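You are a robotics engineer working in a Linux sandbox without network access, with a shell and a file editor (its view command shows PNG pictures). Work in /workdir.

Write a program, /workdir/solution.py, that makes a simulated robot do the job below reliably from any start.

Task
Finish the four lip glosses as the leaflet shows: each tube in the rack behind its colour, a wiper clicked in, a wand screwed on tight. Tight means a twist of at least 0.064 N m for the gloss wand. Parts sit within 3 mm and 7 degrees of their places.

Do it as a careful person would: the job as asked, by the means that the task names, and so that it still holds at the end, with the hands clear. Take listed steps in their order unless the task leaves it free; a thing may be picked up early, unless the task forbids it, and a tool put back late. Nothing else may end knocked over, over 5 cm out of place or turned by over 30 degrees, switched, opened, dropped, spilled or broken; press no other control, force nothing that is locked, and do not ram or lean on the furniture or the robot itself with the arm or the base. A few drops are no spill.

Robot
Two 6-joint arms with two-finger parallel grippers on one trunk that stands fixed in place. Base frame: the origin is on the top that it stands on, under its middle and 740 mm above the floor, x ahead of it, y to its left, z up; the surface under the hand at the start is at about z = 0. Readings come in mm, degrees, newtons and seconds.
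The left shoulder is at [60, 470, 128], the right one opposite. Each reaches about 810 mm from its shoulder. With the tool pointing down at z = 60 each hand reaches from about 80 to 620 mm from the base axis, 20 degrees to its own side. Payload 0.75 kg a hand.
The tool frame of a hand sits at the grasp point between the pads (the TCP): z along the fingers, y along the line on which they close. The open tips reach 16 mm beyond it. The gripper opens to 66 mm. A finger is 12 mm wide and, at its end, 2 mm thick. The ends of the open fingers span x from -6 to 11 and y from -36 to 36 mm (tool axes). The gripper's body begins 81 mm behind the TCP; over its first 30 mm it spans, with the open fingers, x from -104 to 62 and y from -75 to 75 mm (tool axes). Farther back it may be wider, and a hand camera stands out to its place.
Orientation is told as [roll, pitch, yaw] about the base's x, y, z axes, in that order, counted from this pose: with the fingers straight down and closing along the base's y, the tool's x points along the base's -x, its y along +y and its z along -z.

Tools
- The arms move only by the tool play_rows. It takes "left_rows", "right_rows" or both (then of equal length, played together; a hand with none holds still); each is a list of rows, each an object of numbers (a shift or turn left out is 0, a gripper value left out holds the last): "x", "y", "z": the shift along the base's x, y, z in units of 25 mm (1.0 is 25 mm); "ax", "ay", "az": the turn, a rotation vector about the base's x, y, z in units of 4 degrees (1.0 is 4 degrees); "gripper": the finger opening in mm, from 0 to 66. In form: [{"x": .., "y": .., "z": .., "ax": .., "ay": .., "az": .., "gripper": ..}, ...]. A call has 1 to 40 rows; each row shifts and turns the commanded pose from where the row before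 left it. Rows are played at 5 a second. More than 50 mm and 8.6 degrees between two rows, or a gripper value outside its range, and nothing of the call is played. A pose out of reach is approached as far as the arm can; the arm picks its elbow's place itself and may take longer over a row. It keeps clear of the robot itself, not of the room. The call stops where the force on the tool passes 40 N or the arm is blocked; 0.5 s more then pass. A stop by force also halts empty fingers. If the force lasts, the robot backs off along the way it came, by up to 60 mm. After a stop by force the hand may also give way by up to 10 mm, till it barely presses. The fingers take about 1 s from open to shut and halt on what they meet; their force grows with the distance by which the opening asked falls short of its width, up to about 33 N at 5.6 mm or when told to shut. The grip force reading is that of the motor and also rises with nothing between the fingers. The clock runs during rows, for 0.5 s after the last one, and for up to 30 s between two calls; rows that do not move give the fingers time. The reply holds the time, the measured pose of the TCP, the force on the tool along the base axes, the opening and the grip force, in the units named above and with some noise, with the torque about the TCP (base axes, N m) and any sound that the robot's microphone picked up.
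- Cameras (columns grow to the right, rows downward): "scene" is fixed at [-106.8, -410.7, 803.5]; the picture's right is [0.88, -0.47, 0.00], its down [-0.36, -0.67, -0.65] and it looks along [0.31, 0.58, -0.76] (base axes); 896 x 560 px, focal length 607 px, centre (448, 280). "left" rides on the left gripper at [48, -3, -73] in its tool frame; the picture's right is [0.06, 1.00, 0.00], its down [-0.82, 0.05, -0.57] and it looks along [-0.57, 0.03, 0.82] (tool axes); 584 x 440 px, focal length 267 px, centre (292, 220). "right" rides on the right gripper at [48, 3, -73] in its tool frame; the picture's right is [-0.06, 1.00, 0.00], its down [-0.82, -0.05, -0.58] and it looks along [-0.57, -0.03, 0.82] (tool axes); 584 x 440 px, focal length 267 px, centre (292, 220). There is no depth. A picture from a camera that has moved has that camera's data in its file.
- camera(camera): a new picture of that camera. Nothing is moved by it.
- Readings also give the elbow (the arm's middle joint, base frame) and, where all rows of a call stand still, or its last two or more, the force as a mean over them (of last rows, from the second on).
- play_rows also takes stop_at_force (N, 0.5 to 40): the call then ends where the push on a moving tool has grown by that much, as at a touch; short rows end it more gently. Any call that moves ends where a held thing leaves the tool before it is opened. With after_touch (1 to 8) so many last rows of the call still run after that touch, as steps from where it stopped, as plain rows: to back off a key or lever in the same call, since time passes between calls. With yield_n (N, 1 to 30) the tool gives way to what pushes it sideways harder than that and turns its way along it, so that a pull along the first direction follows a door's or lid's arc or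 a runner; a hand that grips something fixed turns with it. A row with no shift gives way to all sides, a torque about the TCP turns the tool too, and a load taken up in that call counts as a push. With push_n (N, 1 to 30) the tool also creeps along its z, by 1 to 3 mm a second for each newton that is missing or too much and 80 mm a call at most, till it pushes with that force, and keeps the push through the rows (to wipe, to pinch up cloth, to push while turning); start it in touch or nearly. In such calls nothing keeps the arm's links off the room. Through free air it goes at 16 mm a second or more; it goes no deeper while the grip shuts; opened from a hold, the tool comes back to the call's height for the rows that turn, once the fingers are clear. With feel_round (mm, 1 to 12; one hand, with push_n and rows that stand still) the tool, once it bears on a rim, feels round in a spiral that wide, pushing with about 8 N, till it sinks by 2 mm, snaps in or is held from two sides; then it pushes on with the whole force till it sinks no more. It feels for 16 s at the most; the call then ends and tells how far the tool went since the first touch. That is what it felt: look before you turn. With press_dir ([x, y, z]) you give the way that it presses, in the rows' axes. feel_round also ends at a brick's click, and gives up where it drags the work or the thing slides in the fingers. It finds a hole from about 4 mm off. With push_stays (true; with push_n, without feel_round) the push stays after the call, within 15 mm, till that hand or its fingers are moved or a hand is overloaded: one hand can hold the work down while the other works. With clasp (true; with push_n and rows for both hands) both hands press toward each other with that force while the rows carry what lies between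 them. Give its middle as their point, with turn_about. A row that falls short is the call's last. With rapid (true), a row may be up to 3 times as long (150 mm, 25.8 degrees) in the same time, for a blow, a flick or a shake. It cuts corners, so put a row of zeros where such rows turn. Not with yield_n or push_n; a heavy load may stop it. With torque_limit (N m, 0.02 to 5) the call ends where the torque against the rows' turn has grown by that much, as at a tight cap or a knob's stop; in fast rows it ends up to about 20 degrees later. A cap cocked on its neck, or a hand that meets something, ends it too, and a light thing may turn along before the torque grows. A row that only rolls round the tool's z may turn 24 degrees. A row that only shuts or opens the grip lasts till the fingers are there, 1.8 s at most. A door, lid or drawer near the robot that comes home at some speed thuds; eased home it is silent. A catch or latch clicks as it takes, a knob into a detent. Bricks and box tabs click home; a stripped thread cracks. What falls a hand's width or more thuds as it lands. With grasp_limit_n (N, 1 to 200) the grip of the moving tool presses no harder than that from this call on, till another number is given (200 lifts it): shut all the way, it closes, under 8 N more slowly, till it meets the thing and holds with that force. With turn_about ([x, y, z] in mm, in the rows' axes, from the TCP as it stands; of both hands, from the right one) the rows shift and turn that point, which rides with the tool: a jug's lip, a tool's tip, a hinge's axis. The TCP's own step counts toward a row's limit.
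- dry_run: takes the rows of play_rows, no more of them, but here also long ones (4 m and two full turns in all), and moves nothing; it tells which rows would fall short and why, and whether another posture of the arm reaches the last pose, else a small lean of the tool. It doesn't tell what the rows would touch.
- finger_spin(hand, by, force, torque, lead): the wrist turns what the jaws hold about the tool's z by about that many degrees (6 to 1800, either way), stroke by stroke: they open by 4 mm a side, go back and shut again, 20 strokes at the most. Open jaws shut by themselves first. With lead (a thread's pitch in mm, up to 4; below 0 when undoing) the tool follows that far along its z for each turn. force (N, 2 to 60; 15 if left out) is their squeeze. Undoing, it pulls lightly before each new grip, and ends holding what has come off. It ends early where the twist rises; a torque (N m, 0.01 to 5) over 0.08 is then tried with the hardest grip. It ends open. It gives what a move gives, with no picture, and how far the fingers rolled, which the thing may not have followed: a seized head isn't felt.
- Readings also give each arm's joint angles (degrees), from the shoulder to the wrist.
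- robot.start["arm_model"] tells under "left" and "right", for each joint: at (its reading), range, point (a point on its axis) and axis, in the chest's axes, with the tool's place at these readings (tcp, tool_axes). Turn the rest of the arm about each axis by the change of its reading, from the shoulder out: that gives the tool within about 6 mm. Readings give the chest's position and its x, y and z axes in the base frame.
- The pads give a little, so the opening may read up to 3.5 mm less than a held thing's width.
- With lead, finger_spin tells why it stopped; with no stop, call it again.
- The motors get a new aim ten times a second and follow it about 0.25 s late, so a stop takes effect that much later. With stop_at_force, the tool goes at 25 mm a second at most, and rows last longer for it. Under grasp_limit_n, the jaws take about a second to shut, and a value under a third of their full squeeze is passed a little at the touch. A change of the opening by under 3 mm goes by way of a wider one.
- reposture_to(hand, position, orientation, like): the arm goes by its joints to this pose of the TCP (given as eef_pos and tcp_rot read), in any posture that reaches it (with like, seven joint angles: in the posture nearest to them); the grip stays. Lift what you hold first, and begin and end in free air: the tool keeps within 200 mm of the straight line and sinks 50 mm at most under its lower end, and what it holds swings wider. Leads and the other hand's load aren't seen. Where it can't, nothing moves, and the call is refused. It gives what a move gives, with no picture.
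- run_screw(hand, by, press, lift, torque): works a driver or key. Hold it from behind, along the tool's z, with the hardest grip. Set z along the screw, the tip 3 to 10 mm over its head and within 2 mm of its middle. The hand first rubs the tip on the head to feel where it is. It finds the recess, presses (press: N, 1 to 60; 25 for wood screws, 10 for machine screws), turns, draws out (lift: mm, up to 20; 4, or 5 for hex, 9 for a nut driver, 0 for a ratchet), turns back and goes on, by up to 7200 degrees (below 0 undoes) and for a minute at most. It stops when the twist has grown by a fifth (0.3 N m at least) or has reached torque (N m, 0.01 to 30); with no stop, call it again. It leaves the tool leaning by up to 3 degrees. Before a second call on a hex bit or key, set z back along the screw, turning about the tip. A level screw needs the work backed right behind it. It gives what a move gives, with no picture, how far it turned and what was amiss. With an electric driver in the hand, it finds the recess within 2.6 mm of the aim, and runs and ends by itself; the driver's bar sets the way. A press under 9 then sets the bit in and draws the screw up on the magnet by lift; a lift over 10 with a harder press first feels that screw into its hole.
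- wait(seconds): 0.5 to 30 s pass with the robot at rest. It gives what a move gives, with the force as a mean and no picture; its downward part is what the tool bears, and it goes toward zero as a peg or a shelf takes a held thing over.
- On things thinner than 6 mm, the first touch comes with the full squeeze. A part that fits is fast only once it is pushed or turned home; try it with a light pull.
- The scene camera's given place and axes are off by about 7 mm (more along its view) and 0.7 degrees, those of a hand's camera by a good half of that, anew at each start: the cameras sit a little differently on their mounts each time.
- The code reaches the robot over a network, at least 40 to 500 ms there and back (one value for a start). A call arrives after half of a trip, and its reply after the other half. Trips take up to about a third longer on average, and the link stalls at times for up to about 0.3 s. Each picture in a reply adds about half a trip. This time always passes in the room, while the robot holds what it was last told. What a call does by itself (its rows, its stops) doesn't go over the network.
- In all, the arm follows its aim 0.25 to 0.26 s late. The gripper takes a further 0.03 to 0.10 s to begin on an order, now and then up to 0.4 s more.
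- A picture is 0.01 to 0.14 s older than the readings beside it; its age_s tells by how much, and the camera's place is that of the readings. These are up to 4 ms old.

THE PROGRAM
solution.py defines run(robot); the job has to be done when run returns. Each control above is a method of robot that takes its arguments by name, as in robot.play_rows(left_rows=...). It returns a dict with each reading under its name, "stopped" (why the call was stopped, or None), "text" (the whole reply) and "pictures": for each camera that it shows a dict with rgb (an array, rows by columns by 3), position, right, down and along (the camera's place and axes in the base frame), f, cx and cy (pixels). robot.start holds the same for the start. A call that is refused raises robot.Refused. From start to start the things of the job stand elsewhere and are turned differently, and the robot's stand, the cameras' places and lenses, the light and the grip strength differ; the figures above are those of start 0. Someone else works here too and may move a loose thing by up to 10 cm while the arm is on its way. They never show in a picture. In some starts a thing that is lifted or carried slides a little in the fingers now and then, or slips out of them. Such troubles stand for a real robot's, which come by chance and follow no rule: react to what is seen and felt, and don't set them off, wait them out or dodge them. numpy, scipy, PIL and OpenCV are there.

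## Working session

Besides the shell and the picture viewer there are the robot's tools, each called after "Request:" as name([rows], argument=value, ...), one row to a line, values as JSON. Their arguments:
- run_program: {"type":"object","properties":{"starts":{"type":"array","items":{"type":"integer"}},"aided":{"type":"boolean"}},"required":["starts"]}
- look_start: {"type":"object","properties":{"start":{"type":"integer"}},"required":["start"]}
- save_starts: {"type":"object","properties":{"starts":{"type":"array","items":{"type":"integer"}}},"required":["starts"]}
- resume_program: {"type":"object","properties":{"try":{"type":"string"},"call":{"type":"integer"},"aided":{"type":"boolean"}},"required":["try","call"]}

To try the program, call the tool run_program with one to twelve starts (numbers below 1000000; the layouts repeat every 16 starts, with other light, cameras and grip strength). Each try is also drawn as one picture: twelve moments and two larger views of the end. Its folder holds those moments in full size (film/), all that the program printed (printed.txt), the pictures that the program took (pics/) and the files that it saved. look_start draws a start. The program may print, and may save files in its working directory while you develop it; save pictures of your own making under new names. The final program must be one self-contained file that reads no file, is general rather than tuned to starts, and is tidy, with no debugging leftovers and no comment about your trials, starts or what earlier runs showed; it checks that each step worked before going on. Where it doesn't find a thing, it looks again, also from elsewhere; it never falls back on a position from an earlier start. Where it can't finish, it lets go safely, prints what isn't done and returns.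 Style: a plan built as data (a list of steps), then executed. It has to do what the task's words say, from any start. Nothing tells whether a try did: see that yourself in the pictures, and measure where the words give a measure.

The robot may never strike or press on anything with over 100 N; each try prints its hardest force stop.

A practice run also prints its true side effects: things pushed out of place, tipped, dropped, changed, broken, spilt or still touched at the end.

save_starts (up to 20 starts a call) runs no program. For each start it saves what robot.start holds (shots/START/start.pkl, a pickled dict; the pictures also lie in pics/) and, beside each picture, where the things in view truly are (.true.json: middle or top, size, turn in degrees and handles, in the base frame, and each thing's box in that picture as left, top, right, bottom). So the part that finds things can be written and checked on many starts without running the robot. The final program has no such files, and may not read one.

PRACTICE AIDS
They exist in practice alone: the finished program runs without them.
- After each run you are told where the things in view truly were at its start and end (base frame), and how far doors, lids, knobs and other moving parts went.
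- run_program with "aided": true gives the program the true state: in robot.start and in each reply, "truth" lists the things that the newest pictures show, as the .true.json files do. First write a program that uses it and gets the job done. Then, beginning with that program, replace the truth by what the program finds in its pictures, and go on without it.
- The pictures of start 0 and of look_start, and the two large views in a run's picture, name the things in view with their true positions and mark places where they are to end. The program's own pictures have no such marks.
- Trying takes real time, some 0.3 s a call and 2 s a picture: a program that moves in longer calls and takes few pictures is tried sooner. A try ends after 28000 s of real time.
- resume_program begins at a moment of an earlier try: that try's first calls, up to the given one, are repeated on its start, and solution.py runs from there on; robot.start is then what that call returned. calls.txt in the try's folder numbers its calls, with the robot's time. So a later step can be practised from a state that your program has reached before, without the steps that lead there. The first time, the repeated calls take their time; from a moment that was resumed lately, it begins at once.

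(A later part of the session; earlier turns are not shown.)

```bash
cd /workdir/dev; export OMP_NUM_THREADS=1; python build.py; python lint.py; (timeout 500 python ev.py gloss 0/2 > /tmp/new2_0.txt 2>&1 &) ; (timeout 500 python ev.py gloss 1/2 > /tmp/new2_1.txt 2>&1 &) ; cat ../src/10_base.py ../src/20_arm.py
```

```text
2025 lines
unused ['run']
undefined top ys
undefined top x
undefined top each
undefined top solid
undefined top y
undefined top radius
undefined top top
long []
"""Assemble four lip glosses: tubes into the rack, wipers into the tubes, wands screwed on.

Lengths are in mm, angles in degrees, places in the robot's base frame.
"""
import collections
import contextlib
import copy
import itertools
import operator

import cv2
import numpy as np
from scipy.spatial.transform import Rotation

UP = np.array([0.0, 0.0, 1.0])
FINGERS_DOWN = np.diag([-1.0, 1.0, -1.0])
by_cost, by_score = operator.itemgetter(0), operator.itemgetter(-1)


class Trouble(Exception):
    """A step did not work out; the text tells what was seen or felt."""


class NoWay(Trouble):
    """A hand cannot get to a pose, and has not set out."""


# ---------------------------------------------------------------- geometry

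def turn(vector):
    return Rotation.from_rotvec(np.array(vector, float), degrees=True).as_matrix()


def turn_of(matrix):
    return Rotation.from_matrix(matrix).as_rotvec(degrees=True)


def about_z(angle):
    return turn([0, 0, angle])


def norm(vector):
    return np.linalg.norm(vector, axis=-1)


def unit(vector):
    return vector / (norm(vector)[..., None] + 1e-12)


def heading(vector):
    return np.degrees(np.arctan2(vector[1], vector[0]))


def wrap(angle, period=360.0):
    return (angle + period / 2) % period - period / 2


def angle_between(a, b):
    return np.degrees(np.arccos(np.clip(unit(a) @ unit(b), -1, 1)))


def at_height(point, z):
    return np.array([point[0], point[1], z], float)


def hand_axes(facing, lean=0.0):
    """Tool axes with the camera looking toward `facing` and the fingers leaning that way."""
    return about_z(facing) @ turn([0, -lean, 0]) @ FINGERS_DOWN


def straightened(axes, lean):
    """Tool axes that are tipped toward fingers down until they lean by no more than this."""
    return turn(unit(np.cross(axes[:, 2], -UP)) * max(0, angle_between(axes[:, 2], -UP) - lean)) @ axes


class Pose:
    """A place and a set of axes."""

    def __init__(self, place, axes=None):
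        self.place = np.array(place, float)
        self.axes = np.eye(3) if axes is None else np.array(axes, float)

    def __matmul__(self, other):
        return Pose(self.outer(other.place), self.axes @ other.axes)

    @property
    def axis(self):
        return self.axes[:, 2]

    def inverse(self):
        return Pose(-self.place @ self.axes, self.axes.T)

    def outer(self, points):
        return np.asarray(points, float) @ self.axes.T + self.place

    def inner(self, points):
        return (np.asarray(points, float) - self.place) @ self.axes

    def shifted(self, shift):
        return Pose(self.place + shift, self.axes)

    def spun(self, angle):
        return Pose(self.place, self.axes @ about_z(angle))

    def nudged(self, change):
        return Pose(self.place + change[:3], turn(change[3:]) @ self.axes)

    def change_to(self, other):
        return np.r_[other.place - self.place, turn_of(other.axes @ self.axes.T)]


def stack(poses):
    """Many poses as one, for the kinematics."""
    return Pose([pose.place for pose in poses], [pose.axes for pose in poses])


def ring(radius, *heights):
    angles = np.linspace(0, 2 * np.pi, 32, endpoint=False)
    return np.array([[radius * np.cos(a), radius * np.sin(a), z] for z in heights for a in angles])


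def box(xs, ys, zs):
    return np.array(list(itertools.product(xs, ys, zs)), float)


def block(xs, ys, zs, rounded=False):
    """A box, or the upright cylinder within it: the pose of its middle, its half sizes, and which it is."""
    spans = np.array([xs, ys, zs], float)
    return Pose(spans.mean(1)), np.ptp(spans, axis=1) / 2, rounded


def rod(radius, zs, x=0.0, y=0.0):
    return block((x - radius, x + radius), (y - radius, y + radius), zs, True)


def placed(blocks, pose):
    return [(pose @ middle, half, rounded) for middle, half, rounded in blocks]


class Solids:
    """Blocks that stand in the way of a hand or of a line of sight."""

    def __init__(self, blocks):
        poses, halves, rounded = zip(*blocks)
        self.halves, self.rounded = np.array(halves, np.float32).T, np.array(rounded)
        self.axes = np.array([pose.axes for pose in poses], np.float32).transpose(1, 2, 0).reshape(3, -1)
        self.origins = np.array([pose.inverse().place for pose in poses], np.float32).T

    def inner(self, points):
        flat = np.asarray(points, np.float32).reshape(-1, 3) @ self.axes
        return flat.reshape(np.shape(points)[:-1] + self.origins.shape) + self.origins

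    def distance(self, points):
        """From each point to the nearest block; below zero inside one."""
        spans = np.abs(self.inner(points))
        spans[..., 0, self.rounded] = np.hypot(spans[..., 0, self.rounded], spans[..., 1, self.rounded])
        spans[..., 1, self.rounded] = 0
        beyond = spans - self.halves
        return (np.sqrt((np.maximum(beyond, 0) ** 2).sum(-2)) + np.minimum(beyond.max(-2), 0)).min(-1)

    def hide(self, eye, points):
        """Whether a block lies between the eye and each point, by more than a graze."""
        start = self.inner(eye)
        way = self.inner(points + 3 * unit(eye - points)) - start + 1e-4
        first, second = (-self.halves - start) / way, (self.halves - start) / way
        enters, leaves = np.minimum(first, second).max(-2), np.maximum(first, second).min(-2)
        return ((enters < leaves) & (enters < 1) & (leaves > 0)).any(-1)
# ---------------------------------------------------------------- arms

JOINTS = [0, 1, 3, 4, 5, 6]
LINKS = np.array([[0, 0, 0], [59.5, 0, 300], [0, 0, 200], [0, 0, 100], [0, 0, 104.8], [0, 0, 95]])
LAG = np.array([0.26, 0.48, 0.38, 0.12, 0.05, 0.18])      # by which a joint trails its command
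MOUNTS = {"left": Pose([48, -2.87, -73], turn([-28.11, -26.48, 83.59])),
          "right": Pose([48, 2.87, -73], turn([-26.86, -28.55, 90.17]))}
OFFSET, SAG, BASE, LENS = slice(0, 6), slice(6, 8), slice(8, 10), slice(10, 16)
SPREAD = np.array([3, 3, 3, 3, 3, 3, 0.25, 0.25, 0.5, 0.5, 4, 4, 4, 0.4, 0.4, 0.4])
OPEN = 66.0
STRETCHED, FOLDED = 24.0, 158.0      # the least and the most bend of the elbow at which the arm is used


def eased(steps):
    """Shares of a way, in at least so many steps, that start and end gently."""
    t = np.linspace(0, 1, int(np.nan_to_num(steps) * 1.3) + 3)[1:]
    return (t + t * t * (3 - 2 * t)) / 2


class Chain:
    """The kinematics of one arm: waist, shoulder, elbow, and a wrist whose three axes meet in a point."""

    def __init__(self, model, chest):
        self.shoulder = np.array(model["point"][1]) + chest
        self.limits = np.array(model["range"])[JOINTS] + [4, -4]
        self.limits[3:5] = [-150, 150], [15, self.limits[4, 1]]      # well clear of a flip of the wrist
        self.limits[2, 1] = min(self.limits[2, 1], FOLDED)
        self.sense = np.sign(model["axis"][0][2])
        self.axes = np.array([[0, 0, self.sense], [0, 1, 0]])[[0, 1, 1, 0, 1, 0]]
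        self.cross = np.cross(np.eye(3), self.axes[:, None])

    def forward(self, q):
        """Tool place, tool axes, joint points and joint axes, for one posture or a stack of them."""
        angles = np.radians(q)[..., None, None]
        turns = np.eye(3) + np.sin(angles) * self.cross + (1 - np.cos(angles)) * (self.cross @ self.cross)
        frame = np.broadcast_to(np.eye(3), turns.shape[:-3] + (3, 3))
        place, points, axes = self.shoulder + frame @ np.zeros(3), [], []
        for j in range(6):
            points.append(place)
            axes.append(frame @ self.axes[j])
            frame = frame @ turns[..., j, :, :]
            place = place + frame @ LINKS[j]
        return place, frame, np.stack(points, -2), np.stack(axes, -2)

    def pose(self, q):
        return Pose(*self.forward(q)[:2])

    def inverse(self, place, axes):
        """The elbow-up joint angles for a tool pose or a stack of them; not numbers where it is too far."""
        reach = place - axes @ LINKS[4:].sum(0) - self.shoulder
        upper, fore = norm(LINKS[1]), norm(LINKS[2] + LINKS[3])
        crank, waist = np.arctan2(LINKS[1, 0], LINKS[1, 2]), np.arctan2(reach[..., 1], reach[..., 0])
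        cosine = (norm(reach) ** 2 - upper ** 2 - fore ** 2) / (2 * upper * fore)
        bend = np.arccos(np.where(np.abs(cosine) < 1, cosine, np.nan))
        rise = np.arctan2(norm(reach[..., :2]), reach[..., 2]) - np.arctan2(np.sin(bend), upper / fore + cosine)
        forearm = Rotation.from_euler("ZY", np.stack([waist, np.nan_to_num(rise + bend)], -1)).as_matrix()
        rest = np.swapaxes(forearm, -1, -2) @ axes
        twist, roll = np.arctan2(rest[..., 1, 2], rest[..., 0, 2]), np.arctan2(rest[..., 2, 1], -rest[..., 2, 0])
        angles = [waist, rise - crank, bend + crank, twist, np.arccos(np.clip(rest[..., 2, 2], -1, 1)), roll]
        return np.degrees(np.stack(angles, -1)) * self.axes.sum(1)

    def allows(self, q):
        return np.all((q > self.limits[:, 0]) & (q < self.limits[:, 1]), -1) & (q[..., 2] > STRETCHED)

    def aim(self, q):
        """The pose to command for a posture: the soft joints hang below their command under the arm's weight."""
        place, _, points, axes = self.forward(q)
        elbow, wrist, tool = ((axes * np.cross(point - points, UP)).sum(1) for point in (points[2], points[4], place))
        droop = np.array([0, 1.02 * elbow[1] + 0.58 * wrist[1], 0.77 * wrist[2], 0.9 * tool[3], 0.9 * tool[4], 0])
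        return self.pose(q + droop / 400)

    def jacobian(self, q, point):
        """How a point that rides on the tool shifts and turns with each joint."""
        place, frame, points, axes = self.forward(q)
        shifts = np.radians(np.cross(axes, place + frame @ np.array(point, float) - points))
        return np.vstack([shifts.T, axes.T])


class Arm:
    """One arm: where it truly is, given its readings and the calibration, and how to move it."""

    def __init__(self, robot, name):
        self.robot, self.name = robot, name
        self.side = 1 if name == "left" else -1
        self.chain = Chain(robot.start["arm_model"][name], np.array(robot.start["chest position"]).round())
        self.shoulder = self.chain.shoulder
        self.errors = np.zeros(len(SPREAD))
        self.lead = np.zeros(6)
        self.mat_colours = []
        self.snaps = 0
        self.load = None      # the part in the fingers, with its pose in the tool's axes
        self.read(robot.start)
        self.picture_bias = self.tool_in(robot.start["pictures"][name]).place - self.reading.place

    def read(self, reply):
        angles = Rotation.from_euler("xyz", reply[self.name + "_tcp_rot"], degrees=True)
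        self.reading = Pose(reply[self.name + "_eef_pos"], angles.as_matrix() @ FINGERS_DOWN)
        self.q = self.chain.inverse(self.reading.place, self.reading.axes)
        self.width, self.force = reply[self.name + "_width"], reply[self.name + "_contact_force"]

    def hear(self, reply):
        self.snaps += "snap" in str(reply.get("heard"))
        return reply

    def tool_in(self, picture):
        axes = Rotation.from_matrix(np.array([picture["right"], picture["down"], picture["along"]]).T)
        return Pose(picture["position"], axes.as_matrix()) @ MOUNTS[self.name].inverse()

    def look(self):
        picture = self.hear(self.robot.camera(camera=self.name))["pictures"][self.name]
        tool = self.tool_in(picture)
        return View(self, self.chain.inverse(tool.place - self.picture_bias, tool.axes), picture)

    def joint_errors(self, q, errors):
        """What the joints truly have beyond their readings: fixed offsets and a sag under weight."""
        points = self.chain.forward(q)[2]
        outward = unit((points[..., 4, :] - points[..., 1, :]) * [1, 1, 0])[..., None, :]
        levers = ((points[..., 5:6, :] - points[..., 1:3, :]) * outward).sum(-1) / 400
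        sag = np.zeros(np.shape(q))
        sag[..., 1:3] = errors[SAG] * levers
        return errors[OFFSET] + sag

    def tool_at(self, q, errors):
        place, axes = self.chain.forward(q + self.joint_errors(q, errors))[:2]
        return place + np.r_[errors[BASE], 0], axes

    def mount(self, errors=None):
        return MOUNTS[self.name].nudged((self.errors if errors is None else errors)[LENS])

    def pose(self, q=None):
        return Pose(*self.tool_at(self.q if q is None else q, self.errors))

    def joints_for(self, goal):
        """The readings at which the tool is truly at the goal, or at each of a stack of goals."""
        q = self.chain.inverse(goal.place - np.r_[self.errors[BASE], 0], goal.axes)
        return q - self.joint_errors(q - self.errors[OFFSET], self.errors)

    def call(self, rows, **options):
        reply = self.hear(self.robot.play_rows(**{self.name + "_rows": rows}, **options))
        self.read(reply)
        return reply["stopped"]

    def play(self, path, width=None, touching=False, **options):
        """Lead the joints along a path of readings, each commanded ahead by its lag. Tells why it stopped.

        What a move falls short by is made up in the next one, unless the tool may be touching something.
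        """
        if not np.isfinite(path).all():
            raise Trouble(f"the {self.name} arm does not reach that far")
        start, last, lead = self.q, self.q, self.lead
        command, rows = self.chain.aim(start + lead), []
        for q in path:
            lead = np.where(np.abs(q - last) > 0.02, np.sign(q - last) * LAG, np.clip(lead, -0.6 * LAG, 0.6 * LAG))
            target = self.chain.aim(q + lead)
            change = command.change_to(target)
            pieces = int(max(norm(change[:3]) / 48, norm(change[3:]) / 8.4)) + 1
            row = dict(zip(("x", "y", "z", "ax", "ay", "az"), (change / [25, 25, 25, 4, 4, 4] / pieces).tolist()))
            if width is not None:
                row["gripper"] = float(width)
            rows += [row] * pieces
            command, last = target, q
        rows.append({"x": 0.0})
        for i in range(0, len(rows), 40):
            stopped = self.call(rows[i:i + 40], **options)
            if stopped:
                self.lead = np.zeros(6)
                return stopped
        moved = ((self.q - start) * np.sign(lead) > 0.3) & (np.abs(lead) == LAG)
        trailing = last + lead - self.q
        self.lead = trailing if touching else np.where(moved, lead, np.clip(trailing, -LAG, LAG))
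        return None

    def follow(self, path, width=None, touching=False):
        stopped = self.play(path, width, touching)
        if stopped:
            raise Trouble(f"the {self.name} arm was stopped: {stopped}")

    def line(self, q, goal, step=30.0):
        """A path that takes the tool straight from a posture to the goal."""
        start = self.pose(q)
        change = start.change_to(goal)
        shares = eased(max(norm(change[:3]) / step, norm(change[3:]) / 6))
        return np.array([self.joints_for(start.nudged(share * change)) for share in shares])

    def sweep(self, q, end):
        """A path on which all joints turn evenly from one posture to another."""
        apart = self.pose(q).change_to(self.pose(end))
        return q + np.outer(eased(max(norm(apart[:3]) / 40, np.abs(end - q).max() / 7)), end - q)

    def go(self, goal, step=30.0, width=None):
        self.follow(self.line(self.q, goal, step), width)

    def miss(self, goal, point):
        pose = self.pose()
        return np.r_[goal.outer(point) - pose.outer(point), pose.change_to(goal)[3:]]

    def settle(self, goal, point, across=0.7, height=1.0, angle=1.5, tries=8):
        """Work a point of the tool onto its goal, by the readings, or until it stands on something."""
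        tolerance = np.array([across, height, angle])
        for _ in range(tries):
            step, miss = self.joints_for(goal) - self.q, self.miss(goal, point)
            if np.all([norm(miss[:2]), abs(miss[2]), norm(miss[3:])] < tolerance) or miss[2] < 0 < self.force[2] - 10:
                break
            if norm(miss[:3]) < 2.5 and norm(miss[3:]) < angle:
                step = self.trim(miss, point, np.repeat(tolerance, [2, 1, 3]))
            self.follow(self.q + np.outer(eased(norm(miss[:3]) / 8), step))

    def trim(self, miss, point, tolerance):
        """The joint step for a last small miss: few joints, and none turned back without need."""
        jacobian = self.chain.jacobian(self.q + self.errors[OFFSET], point) / tolerance[:, None]
        wanted, best = miss / tolerance, (np.inf, None)
        for used in list(itertools.product((False, True), repeat=6))[1:]:
            used, step = np.array(used), np.zeros(6)
            step[used] = np.linalg.lstsq(jacobian[:, used], wanted, rcond=None)[0]
            scatter = (0.03 + 0.06 * np.abs(np.sign(step) * LAG - self.lead)) * used
            cost = norm(jacobian @ step - wanted) ** 2 + ((jacobian * scatter) ** 2).sum()
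            if cost < best[0]:
                best = (cost, step)
        return best[1]

    def grip(self, width, squeeze=200):
        self.call([{"gripper": float(width)}, {"x": 0.0}], grasp_limit_n=squeeze)
        return self.width
```

```bash
cd /workdir/dev; cat ../src/30_view.py ../src/40_calibration.py ../src/45_things.py
```

```text
# ---------------------------------------------------------------- pictures

MAT = np.array([116, 130, 116], np.float32)      # pictures are balanced to give the mat this colour


def light(rgb):
    return rgb[..., 1]


def dark(rgb):
    return -rgb[..., 1]


def green(rgb):
    return rgb[..., 1] - (rgb[..., 0] + rgb[..., 2]) / 2


def not_green(rgb):
    return -green(rgb)


def copper(rgb):
    return rgb[..., 0] - rgb[..., 2] + np.maximum(rgb[..., 1] - 200, 0)


def vivid(rgb):
    return np.maximum(rgb[..., 0], rgb[..., 2]) - rgb[..., 1]


def any_colour(rgb):
    """Every change of colour counts as an edge."""
    return rgb


def share(channel, rgb):
    """A colour channel as a share of the brightness, so that shade does not change it."""
    return channel(rgb) / (rgb.max(-1) + 15)


def finger(width, side, back):
    """Corners of a finger in tool axes, from its tip to `back` mm behind it."""
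    tip = np.array([[8.3, -0.17, 16.07], [-1.38, -0.17, 16.07], [8.3, 1.91, 16.07], [-1.38, 1.91, 16.07]])
    taper = np.array([[0.202, 0.1, -1], [-0.359, 0.1, -1], [0.202, 0.434, -1], [-0.359, 0.434, -1]])
    return (np.vstack([tip, tip + back * taper]) + [0, width / 2, 0]) * [1, side, 1]


class View:
    """A picture of a hand's camera, with the joint readings at which it was taken."""

    def __init__(self, arm, q, picture):
        self.arm, self.q, self.width = arm, q, arm.width
        self.focal, self.middle = picture["f"], np.array([picture["cx"], picture["cy"]]) - 0.5
        rgb = picture["rgb"].astype(np.float32)
        few = rgb[::4, ::4].reshape(-1, 3)
        mat = few[(share(green, few) > 0.035) & (light(few) > 60)]
        if len(mat) > 500:
            arm.mat_colours.append(np.median(mat, 0))
        glare = np.clip((rgb.min(-1, keepdims=True) - 215) / 40, 0, 1)
        self.rgb = rgb * (MAT / np.median(arm.mat_colours or [MAT], 0)).astype(np.float32) * (1 - glare) + 255 * glare
        self.errors = None
        self.aim()

    def aim(self):
        """Bring the camera's pose, and what the fingers hide, up to date with the calibration."""
        if self.errors is self.arm.errors:
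            return
        self.errors, self.tool = self.arm.errors, self.arm.pose(self.q)
        self.camera = self.tool @ self.arm.mount()
        self.hidden = np.zeros(self.rgb.shape[:2], np.uint8)
        for side in (1, -1):
            knuckle = box((-45, 19), side * (self.width / 2 + np.array([8, 90])), (-30, -45))
            for solid in (finger(self.width, side, 66), knuckle):
                self.hidden |= self.silhouette(self.tool.outer(solid))
        self.hidden = cv2.dilate(self.hidden, np.ones((7, 7)))

    def pixels(self, points):
        seen = self.camera.inner(points)
        return seen[..., :2] / np.maximum(seen[..., 2:], 5) * self.focal + self.middle

    def rays(self, pixels):
        slopes = (np.asarray(pixels, float) - self.middle) / self.focal
        return unit(np.concatenate([slopes, np.ones_like(slopes[..., :1])], -1) @ self.camera.axes.T)

    def hit(self, pixels, z):
        """Where the rays through these pixels meet the level z."""
        rays = self.rays(pixels)
        return self.camera.place + rays * (z - self.camera.place[2]) / np.minimum(rays[..., 2:], -0.05)

    def sample(self, pixels, image=None):
        image = self.rgb if image is None else image
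        grid = np.reshape(pixels, (-1, np.shape(pixels)[-2], 2)).astype(np.float32)
        values = cv2.remap(image, grid, None, cv2.INTER_LINEAR, borderMode=cv2.BORDER_REPLICATE)
        return values.reshape(np.shape(pixels)[:-1] + image.shape[2:])

    def shows(self, pixels, margin=3, fingers=True):
        inside = np.all((pixels > margin) & (pixels < np.array(self.rgb.shape[1::-1]) - 1 - margin), -1)
        return inside & (self.sample(pixels, self.hidden) == 0) if fingers else inside

    def silhouette(self, points):
        hull = cv2.convexHull(np.clip(self.pixels(points) * 16, -1e5, 1e5).round().astype(np.int32))
        return cv2.fillConvexPoly(np.zeros(self.rgb.shape[:2], np.uint8), hull, 1, shift=4)

    def outline(self, points):
        """Points round the outline of a convex solid, and the outward directions there in the picture."""
        pixels = self.pixels(points)
        first = cv2.convexHull(pixels.astype(np.float32), returnPoints=False)[:, 0]
        second = np.roll(first, -1)
        sides = pixels[second] - pixels[first]
        ends = np.r_[0, np.cumsum(norm(sides))]
        marks = np.linspace(0, ends[-1], int(np.clip(ends[-1] / 2.5, 16, 120)), endpoint=False)
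        side, part = np.divmod(np.interp(marks, ends, np.arange(len(ends))), 1)
        side = side.astype(int) % len(first)
        along = points[first][side] + part[:, None] * (points[second] - points[first])[side]
        return along, unit(sides[side]) @ [[0, -1], [1, 0]]

    def edges(self, pixels, normals, channel, reach):
        """Seek, along each normal, the step by which the channel falls outward. Gives offsets and sizes."""
        offsets = np.arange(-reach - 1.5, reach + 1.6, 0.5)
        lines = pixels[:, None] + normals[:, None] * offsets[:, None]
        beside = (normals @ [[0, 0.8], [-0.8, 0]])[:, None]
        profile = channel(self.sample(lines - beside) + self.sample(lines) + self.sample(lines + beside)) / 3
        fall = profile[:, :-2] - profile[:, 2:]
        fall = cv2.GaussianBlur(fall, (5, 1), 1.0)
        if fall.ndim == 3:
            fall = norm(fall) / 2
        before, here, after = fall[:, :-2], fall[:, 1:-1], fall[:, 2:]
        peaks = here * (here >= before) * (here >= after) * np.exp(-(offsets[2:-2] / (1.2 * reach)) ** 2)
        best = np.arange(len(pixels)), peaks.argmax(1)
        bend = np.minimum(before - 2 * here + after, -1e-6)[best]
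        offset = offsets[2:-2][best[1]] + 0.25 * np.clip((before - after)[best] / bend, -2, 2)
        return offset, np.where(peaks[best] > 0, here[best], 0)

    def trace(self, shape, pose, reach, screens=None, fingers=True):
        """Match a shape's outlines with edges: its points, their edges' pixels, normals and strengths, a count."""
        pieces = []
        for solid, channel in shape:
            thick, face = np.ptp(solid[:, 2]) > 0, pose.axis * (-1 if solid[0, 2] < 0 else 1)
            if thick or unit(self.camera.place - pose.place) @ face > 0.2:
                points, normals = self.outline(pose.outer(solid))
                pieces.append((points, self.pixels(points), normals, channel, thick))
        found, framed, count = [np.zeros((0, 8))], 0, 0
        for points, pixels, normals, channel, thick in pieces:
            shown = self.shows(pixels, fingers=fingers)
            for _, rim, outward, _, covers in pieces:
                if thick and covers and rim is not pixels:
                    shown &= ((pixels[:, None] - rim) * outward).sum(-1).max(1) > 1
            framed += shown.sum()
            if screens:
                shown &= ~screens.hide(self.camera.place, points)
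            offset, size = self.edges(pixels, normals, channel, reach)
            good = shown & (size > 1.5)
            found.append(np.c_[pose.inner(points), pixels + normals * offset[:, None], normals, size][good])
            count += shown.sum()
        found, count = np.vstack(found), max(count, 0.4 * framed)      # a glimpse of an outline proves little
        return found[:, :3], found[:, 3:5], found[:, 5:7], np.minimum(found[:, 7] / 7, 1), count


def fit(views, shape, guess, spread, reaches=(6, 4, 2.5, 2), screens=None, fingers=True):
    """Fit a shape's pose to pictures. `spread` tells how far it may shift and turn in its own axes.

    Gives the pose and the share of the outline that lies on edges.
    """
    spread, change, pose = np.array(spread, float), np.zeros(6), guess
    for reach in reaches:
        traces = [view.trace(shape, pose, reach, screens, fingers) for view in views]
        strengths = np.concatenate([trace[3] for trace in traces])
        for _ in range(3):
            misses, slopes = [], []
            for view, (points, pixels, normals, _, _) in zip(views, traces):
                seen = view.camera.inner(pose.outer(points))
                across = (normals * seen[:, :2]).sum(1) / seen[:, 2]
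                push = np.c_[normals, -across] * view.focal / seen[:, 2:] @ view.camera.axes.T @ guess.axes
                lever = points @ pose.axes.T @ guess.axes
                slopes.append(np.c_[push, np.radians(np.cross(lever, push))] * spread)
                misses.append(((pixels - view.middle) * normals).sum(1) - across * view.focal)
            misses, slopes = np.concatenate(misses), np.vstack(slopes)
            weighted = slopes.T * strengths / (1 + (misses * 3 / reach) ** 2)
            change += np.linalg.solve(weighted @ slopes + np.eye(6), weighted @ misses - change)
            pose = guess @ Pose((change * spread)[:3], turn((change * spread)[3:]))
    return pose, strengths @ np.exp(-misses ** 2 / 1.5) / max(sum(trace[4] for trace in traces), 12)
# ---------------------------------------------------------------- calibration

class Calibration:
    """Learns each arm's joint offsets and camera mount from what the cameras see of things at rest.

    A sighting ties points of a body to pixels. A body keeps one placement (x, y, turn) for as long
    as nothing touches it and the sightings agree; the fingertips are points of the tool itself.
    """

    def __init__(self, arms):
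        self.arms = arms
        self.postures = {arm: [] for arm in arms}
        self.rows = {arm: np.zeros((0, 10)) for arm in arms}
        self.placements = np.zeros((0, 3))
        self.resting = {}
        self.cost = 0.0

    def record(self, view, placement, points, pixels, normals, sigma):
        self.postures[view.arm].append(view.q)
        labels = np.tile([len(self.postures[view.arm]) - 1, placement, view.focal / sigma], (len(points), 1))
        rows = np.c_[labels, points, (pixels - view.middle) / view.focal, normals]
        self.rows[view.arm] = np.vstack([self.rows[view.arm], rows])

    def see_fingers(self, views):
        """Sight the fingers' straight edges in the mean of some pictures: they tell how the camera sits."""
        view = copy.copy(views[-1])
        view.rgb = np.mean([each.rgb for each in views], 0)
        shape = [(finger(view.width, side, 22), dark) for side in (1, -1)]
        points, normals = map(np.vstack, zip(*(view.outline(view.tool.outer(solid)) for solid, _ in shape)))
        shifts = box(*[np.arange(-14, 14.1, 1.5)] * 2, np.arange(-18, 18.1, 3)) @ view.tool.axes.T
        pixels = view.pixels(points + shifts[:, None])
        inside, outside = (np.minimum(light(view.sample(pixels + step * normals)), 90) for step in (-3, 3))
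        guess = view.tool.shifted(shifts[(outside - inside).sum(1).argmax()])
        pose, score = fit([view], shape, guess, [6, 6, 6, 0.4, 0.4, 0.4], (6, 4, 3, 2), fingers=False)
        points, pixels, normals, _, _ = view.trace(shape, pose, 2, fingers=False)
        good = (points[:, 2] > -5) & (norm(view.pixels(pose.outer(points)) - pixels) < 0.8)
        if score < 0.55:
            raise Trouble(f"the {view.arm.name} camera does not show its fingers clearly")
        self.record(view, -1, points[good], pixels[good], normals[good], 0.6)
        self.solve()

    def see(self, view, body, pose, points, pixels, sigma=0.3):
        """Sight points of a body. It gets a new placement unless they agree with the one it has."""
        points, pixels = np.repeat(points, 2, 0), np.repeat(pixels, 2, 0)
        normals = np.tile(np.eye(2), (len(points) // 2, 1))
        before = [arm.errors for arm in self.arms], self.placements, self.rows[view.arm], self.cost
        if body in self.resting:
            self.record(view, self.resting[body], points, pixels, normals, sigma)
            if self.solve() < before[3] + 20 + 2.5 * len(points):
                return self.pose_of(body)
            errors, self.placements, self.rows[view.arm], _ = before
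            for arm, old in zip(self.arms, errors):
                arm.errors = old
        self.record(view, self.place(body, pose), points, pixels, normals, sigma)
        self.solve()
        return self.pose_of(body)

    def see_outline(self, views, thing, screens):
        """Sight a thing's outline in all pictures that show it well."""
        placement = self.place(thing.kind, thing.pose)
        for view in views:
            view.aim()
            pose, score = fit([view], thing.kind.shape, thing.pose, [4, 4, 3, 0.7, 0.7, 1], (8, 5, 3, 2), screens)
            points, pixels, normals, _, count = view.trace(thing.kind.shape, pose, 2, screens)
            good = np.flatnonzero(norm(view.pixels(pose.outer(points)) - pixels) < 1)[::2]
            if score > 0.6 and count > 30 and norm(view.camera.place - pose.place) < 520:
                self.record(view, placement, points[good], pixels[good], normals[good], 1.0)
        self.solve()

    def place(self, body, pose):
        self.resting[body] = len(self.placements)
        self.placements = np.vstack([self.placements, [*pose.place[:2], heading(pose.axes[:, 0])]])
        return self.resting[body]

    def pose_of(self, body):
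        x, y, angle = self.placements[self.resting[body]]
        return Pose([x, y, 0], about_z(angle))

    def touched(self):
        self.resting = {}

    def misses(self, arm, errors, placements):
        rows = self.rows[arm]
        posture, placement = rows[:, :2].astype(int).T
        weight, points, slopes, normals = rows[:, 2], rows[:, 3:6], rows[:, 6:8], rows[:, 8:]
        x, y, angle = np.vstack([placements, np.zeros(3)])[placement].T
        flat = (points[:, 0] + 1j * points[:, 1]) * np.exp(1j * np.radians(angle))
        place, axes = arm.tool_at(np.array(self.postures[arm]), errors)
        outer = np.c_[flat.real + x, flat.imag + y, points[:, 2]] - place[posture]
        seen = arm.mount(errors).inner(np.where(placement[:, None] < 0, points, (outer[:, None] @ axes[posture])[:, 0]))
        return ((seen[:, :2] / seen[:, 2:] - slopes) * normals).sum(1) * weight

    def solve(self):
        """Gauss-Newton over both arms' errors and all placements. Gives the cost that is left."""
        count = len(SPREAD)
        first = count * len(self.arms)
        for _ in range(10):
            prior = np.r_[np.tile(SPREAD, len(self.arms)) ** -2.0, np.full(self.placements.size, 1e-6)]
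            offsets = np.r_[np.concatenate([arm.errors for arm in self.arms]), np.zeros(self.placements.size)]
            matrix, pull, self.cost = np.diag(prior), -prior * offsets, prior @ offsets ** 2
            for i, arm in enumerate(self.arms):
                if not len(self.rows[arm]):
                    continue
                misses = self.misses(arm, arm.errors, self.placements)
                slopes = np.zeros((len(misses), len(prior)))
                for j, step in enumerate(np.eye(count) * 1e-3):
                    slopes[:, i * count + j] = (self.misses(arm, arm.errors + step, self.placements) - misses) * 1e3
                placement = self.rows[arm][:, 1].astype(int)
                resting = np.flatnonzero(placement >= 0)
                for j, step in enumerate(np.eye(3) * 1e-3):
                    slope = (self.misses(arm, arm.errors, self.placements + step) - misses) * 1e3
                    slopes[resting, first + 3 * placement[resting] + j] = slope[resting]
                softness = np.sqrt(1 + misses ** 2 / 4)
                matrix, pull = matrix + slopes.T / softness @ slopes, pull - slopes.T / softness @ misses
                self.cost += 8 * (softness - 1).sum()
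            step = np.linalg.solve(matrix, pull)
            for i, arm in enumerate(self.arms):
                arm.errors = arm.errors + step[i * count:(i + 1) * count]
            self.placements = self.placements + step[first:].reshape(-1, 3)
            if step @ pull < 0.05:
                break
        return self.cost
# ---------------------------------------------------------------- the things of the job

COLOURS = {"pink": (1, 0.68, 0.84), "orange": (1, 0.6, 0.33), "red": (1, 0.25, 0.3), "purple": (0.83, 0.43, 1)}
TUBE_HUES = {"pink": -19, "orange": 12, "red": -1, "purple": -77}
WORK_RADIUS = 580.0
RACK_TOP = 27.0
RACK_BODY = (-103.7, 103.7), (-30.75, 30.75), (0, RACK_TOP)
DOTS = box((-78, -26, 26, 78), (-18.2,), (RACK_TOP,))
DOT = ring(7.8, 0)
POCKETS = DOTS + [0, 27, 0]
RACK_WALLS = [block(RACK_BODY[0], ys, RACK_BODY[2]) for ys in ((-30.75, -3.5), (21, 30.75))]
RACK_WALLS += [block(np.clip([x - 13.5, x + 13.5], *RACK_BODY[0]), *RACK_BODY[1:]) for x in range(-104, 105, 52)]
NESTS, PEGS, HOLES = (box((-81, -27, 27, 81), (y,), (z,)) for y, z in ((45, 64), (-55, 27), (-20, 91)))
APPLICATOR = np.vstack([ring(*each) for each in ((2, -67), (2.4, -71), (2.1, -74.5), (1.4, -76.6), (0.6, -78))])
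TRAY_FLOOR = block((-120, 120), (-120, 120), (-30, 5))
TRAY_SHAPE = [(box((-120, 120), (-120, 120), (0, 7)), not_green)]


class Kind:
    """What a kind of thing looks like and what room it takes. A part's origin is the middle of its top."""

    def __init__(self, name, shape, blocks, **facts):
        self.name, self.shape, self.blocks = name, shape, blocks
        self.__dict__.update(facts)


class Thing:
    def __init__(self, kind, pose, colour=None):
        self.kind, self.pose, self.colour = kind, pose, colour
        self.tints = None       # the colours that were seen within it
        self.stray = False      # not simply in a slot of its tray
        self.fast = False       # clicked in or screwed tight

    def blocks(self):
        return placed(self.kind.blocks, self.pose)

    def heart(self):
        return self.pose.outer([0, 0, -self.kind.heart])

    def tip(self):
        return self.pose.outer([0, 0, -self.kind.length])

    def landmarks(self):
        """Points that a good picture of a part shows."""
        return self.pose.outer(ring(self.kind.width / 3, *np.linspace(0, -0.5 * self.kind.length, 3))[::8])

    def balls(self):
        """Balls (x, y, z, radius) that stand for a part's bulk."""
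        balls = []
        for middle, half, _ in self.blocks():
            radius = min(half)
            sides = [np.linspace(-spare, spare, 2 * int(spare / max(radius, 3)) + 3) for spare in half - radius]
            points = np.unique(box(*sides), axis=0)
            points = points[norm(points[:, :2]) < half[0] - radius + 0.5]
            balls.append(np.c_[middle.outer(points), np.full(len(points), radius)])
        return np.vstack(balls)

    def gaps(self, solids):
        """How far each of a part's balls stays from the solids."""
        balls = self.balls()
        return solids.distance(balls[:, :3]) - balls[:, 3]


RACK = Kind("rack", [(solid, any_colour) for solid in [*DOTS[:, None] + DOT, box(*RACK_BODY)]], [block(*RACK_BODY)])
TUBE_TRAY = Kind("tube tray", TRAY_SHAPE,
                 [TRAY_FLOOR, block((-104, 104), (28, 62), (0, 11.7)), block((-100, 100), (-62, -48), (0, 14.7))]
                 + [rod(2.5, (14, 22), x, y) for x, y, _ in PEGS])
WAND_TRAY = Kind("wand tray", TRAY_SHAPE,
                 [TRAY_FLOOR, block((-108, 108), (-37, -3), (50, 55))]
                 + [block((x - 2, x + 2), (-37, -3), (0, 50)) for x in (-106, 106)])
LEAFLET = Kind("leaflet", [], placed([block((-5, 60), (-215, 215), (0, 295))], Pose([0, 0, 0], turn([0, 24, 0]))))

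# heart: depth of the piece that stands out in pictures; core: points that show its colour;
# sure: share of its outline that a true match shows; lying: tilts at which it is laid down, and its top's heights;
# depths: where the pads can take it; pad: which point of them does; squeeze: in N; spins: the grasps round its axis;
# top: its height in the rack; entry: the depths by which it is let into its seat; capture: how far off it goes in;
# beyond: by how much its seat looks farther from the camera than it is.
TUBE = Kind("tube",
            [(ring(8, 0), light), (ring(5.35, 0), dark), (box((-8.3, 8.3), (-8.3, 8.3), (-17.5, -55)), vivid)],
            [block((-11, 11), (-11, 11), (-59, -12)), rod(8, (-12, 0))],
            length=59, width=22, heart=36, core=ring(3, -24, -32, -40, -48)[::8], sure=0.4, lying={90: 11},
            depths=(23, 40), pad=(3, 0, 11), squeeze=200, spins=range(0, 360, 90),
            top=64, entry=(4, 11, 18, 23), capture=1.4, beyond=0.6)
WIPER = Kind("wiper",
             [(ring(7.47, 0, -3), any_colour), (np.vstack([ring(5.65, -3, -9.5), ring(4.3, -12)]), any_colour),
              (ring(5.5, 0), dark), (ring(2.7, -12), dark)],
             [rod(7.4, (-3, 0)), rod(5, (-12, -3))],
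             length=12, width=14.8, heart=4, core=ring(3, -2, -5, -8)[::4], sure=0.55, lying={76: 8, 105: 9.5},
             depths=(1.5, 7), pad=(3.5, 0, 13.2), squeeze=18, spins=range(0, 360, 15),
             top=68.5, entry=(3, 5.5, 8), capture=1.5, beyond=-0.6)
WAND = Kind("wand",
            [(solid, any_colour) for solid in (ring(11.15, -1.3, -36), ring(1.6, -37, -67), APPLICATOR)],
            [rod(11.3, (-36, 0)), rod(2, (-78, -36))],
            length=78, width=22.6, heart=18, core=ring(3, -6, -14, -22, -30)[::8], sure=0.55, lying={90: 11.3},
            depths=(19, 10, 30, 48, 60), pad=(3, 0, 11), squeeze=200, spins=range(0, 360, 15),
            top=96, entry=(5, 14, 30, 44, 51), capture=2.2, beyond=0.3)
STEM = 3.6
NECK = [(ring(8, 0, -11), any_colour)]
SLOTS = {TUBE: (TUBE_TRAY, NESTS), WIPER: (TUBE_TRAY, PEGS), WAND: (WAND_TRAY, HOLES)}
```

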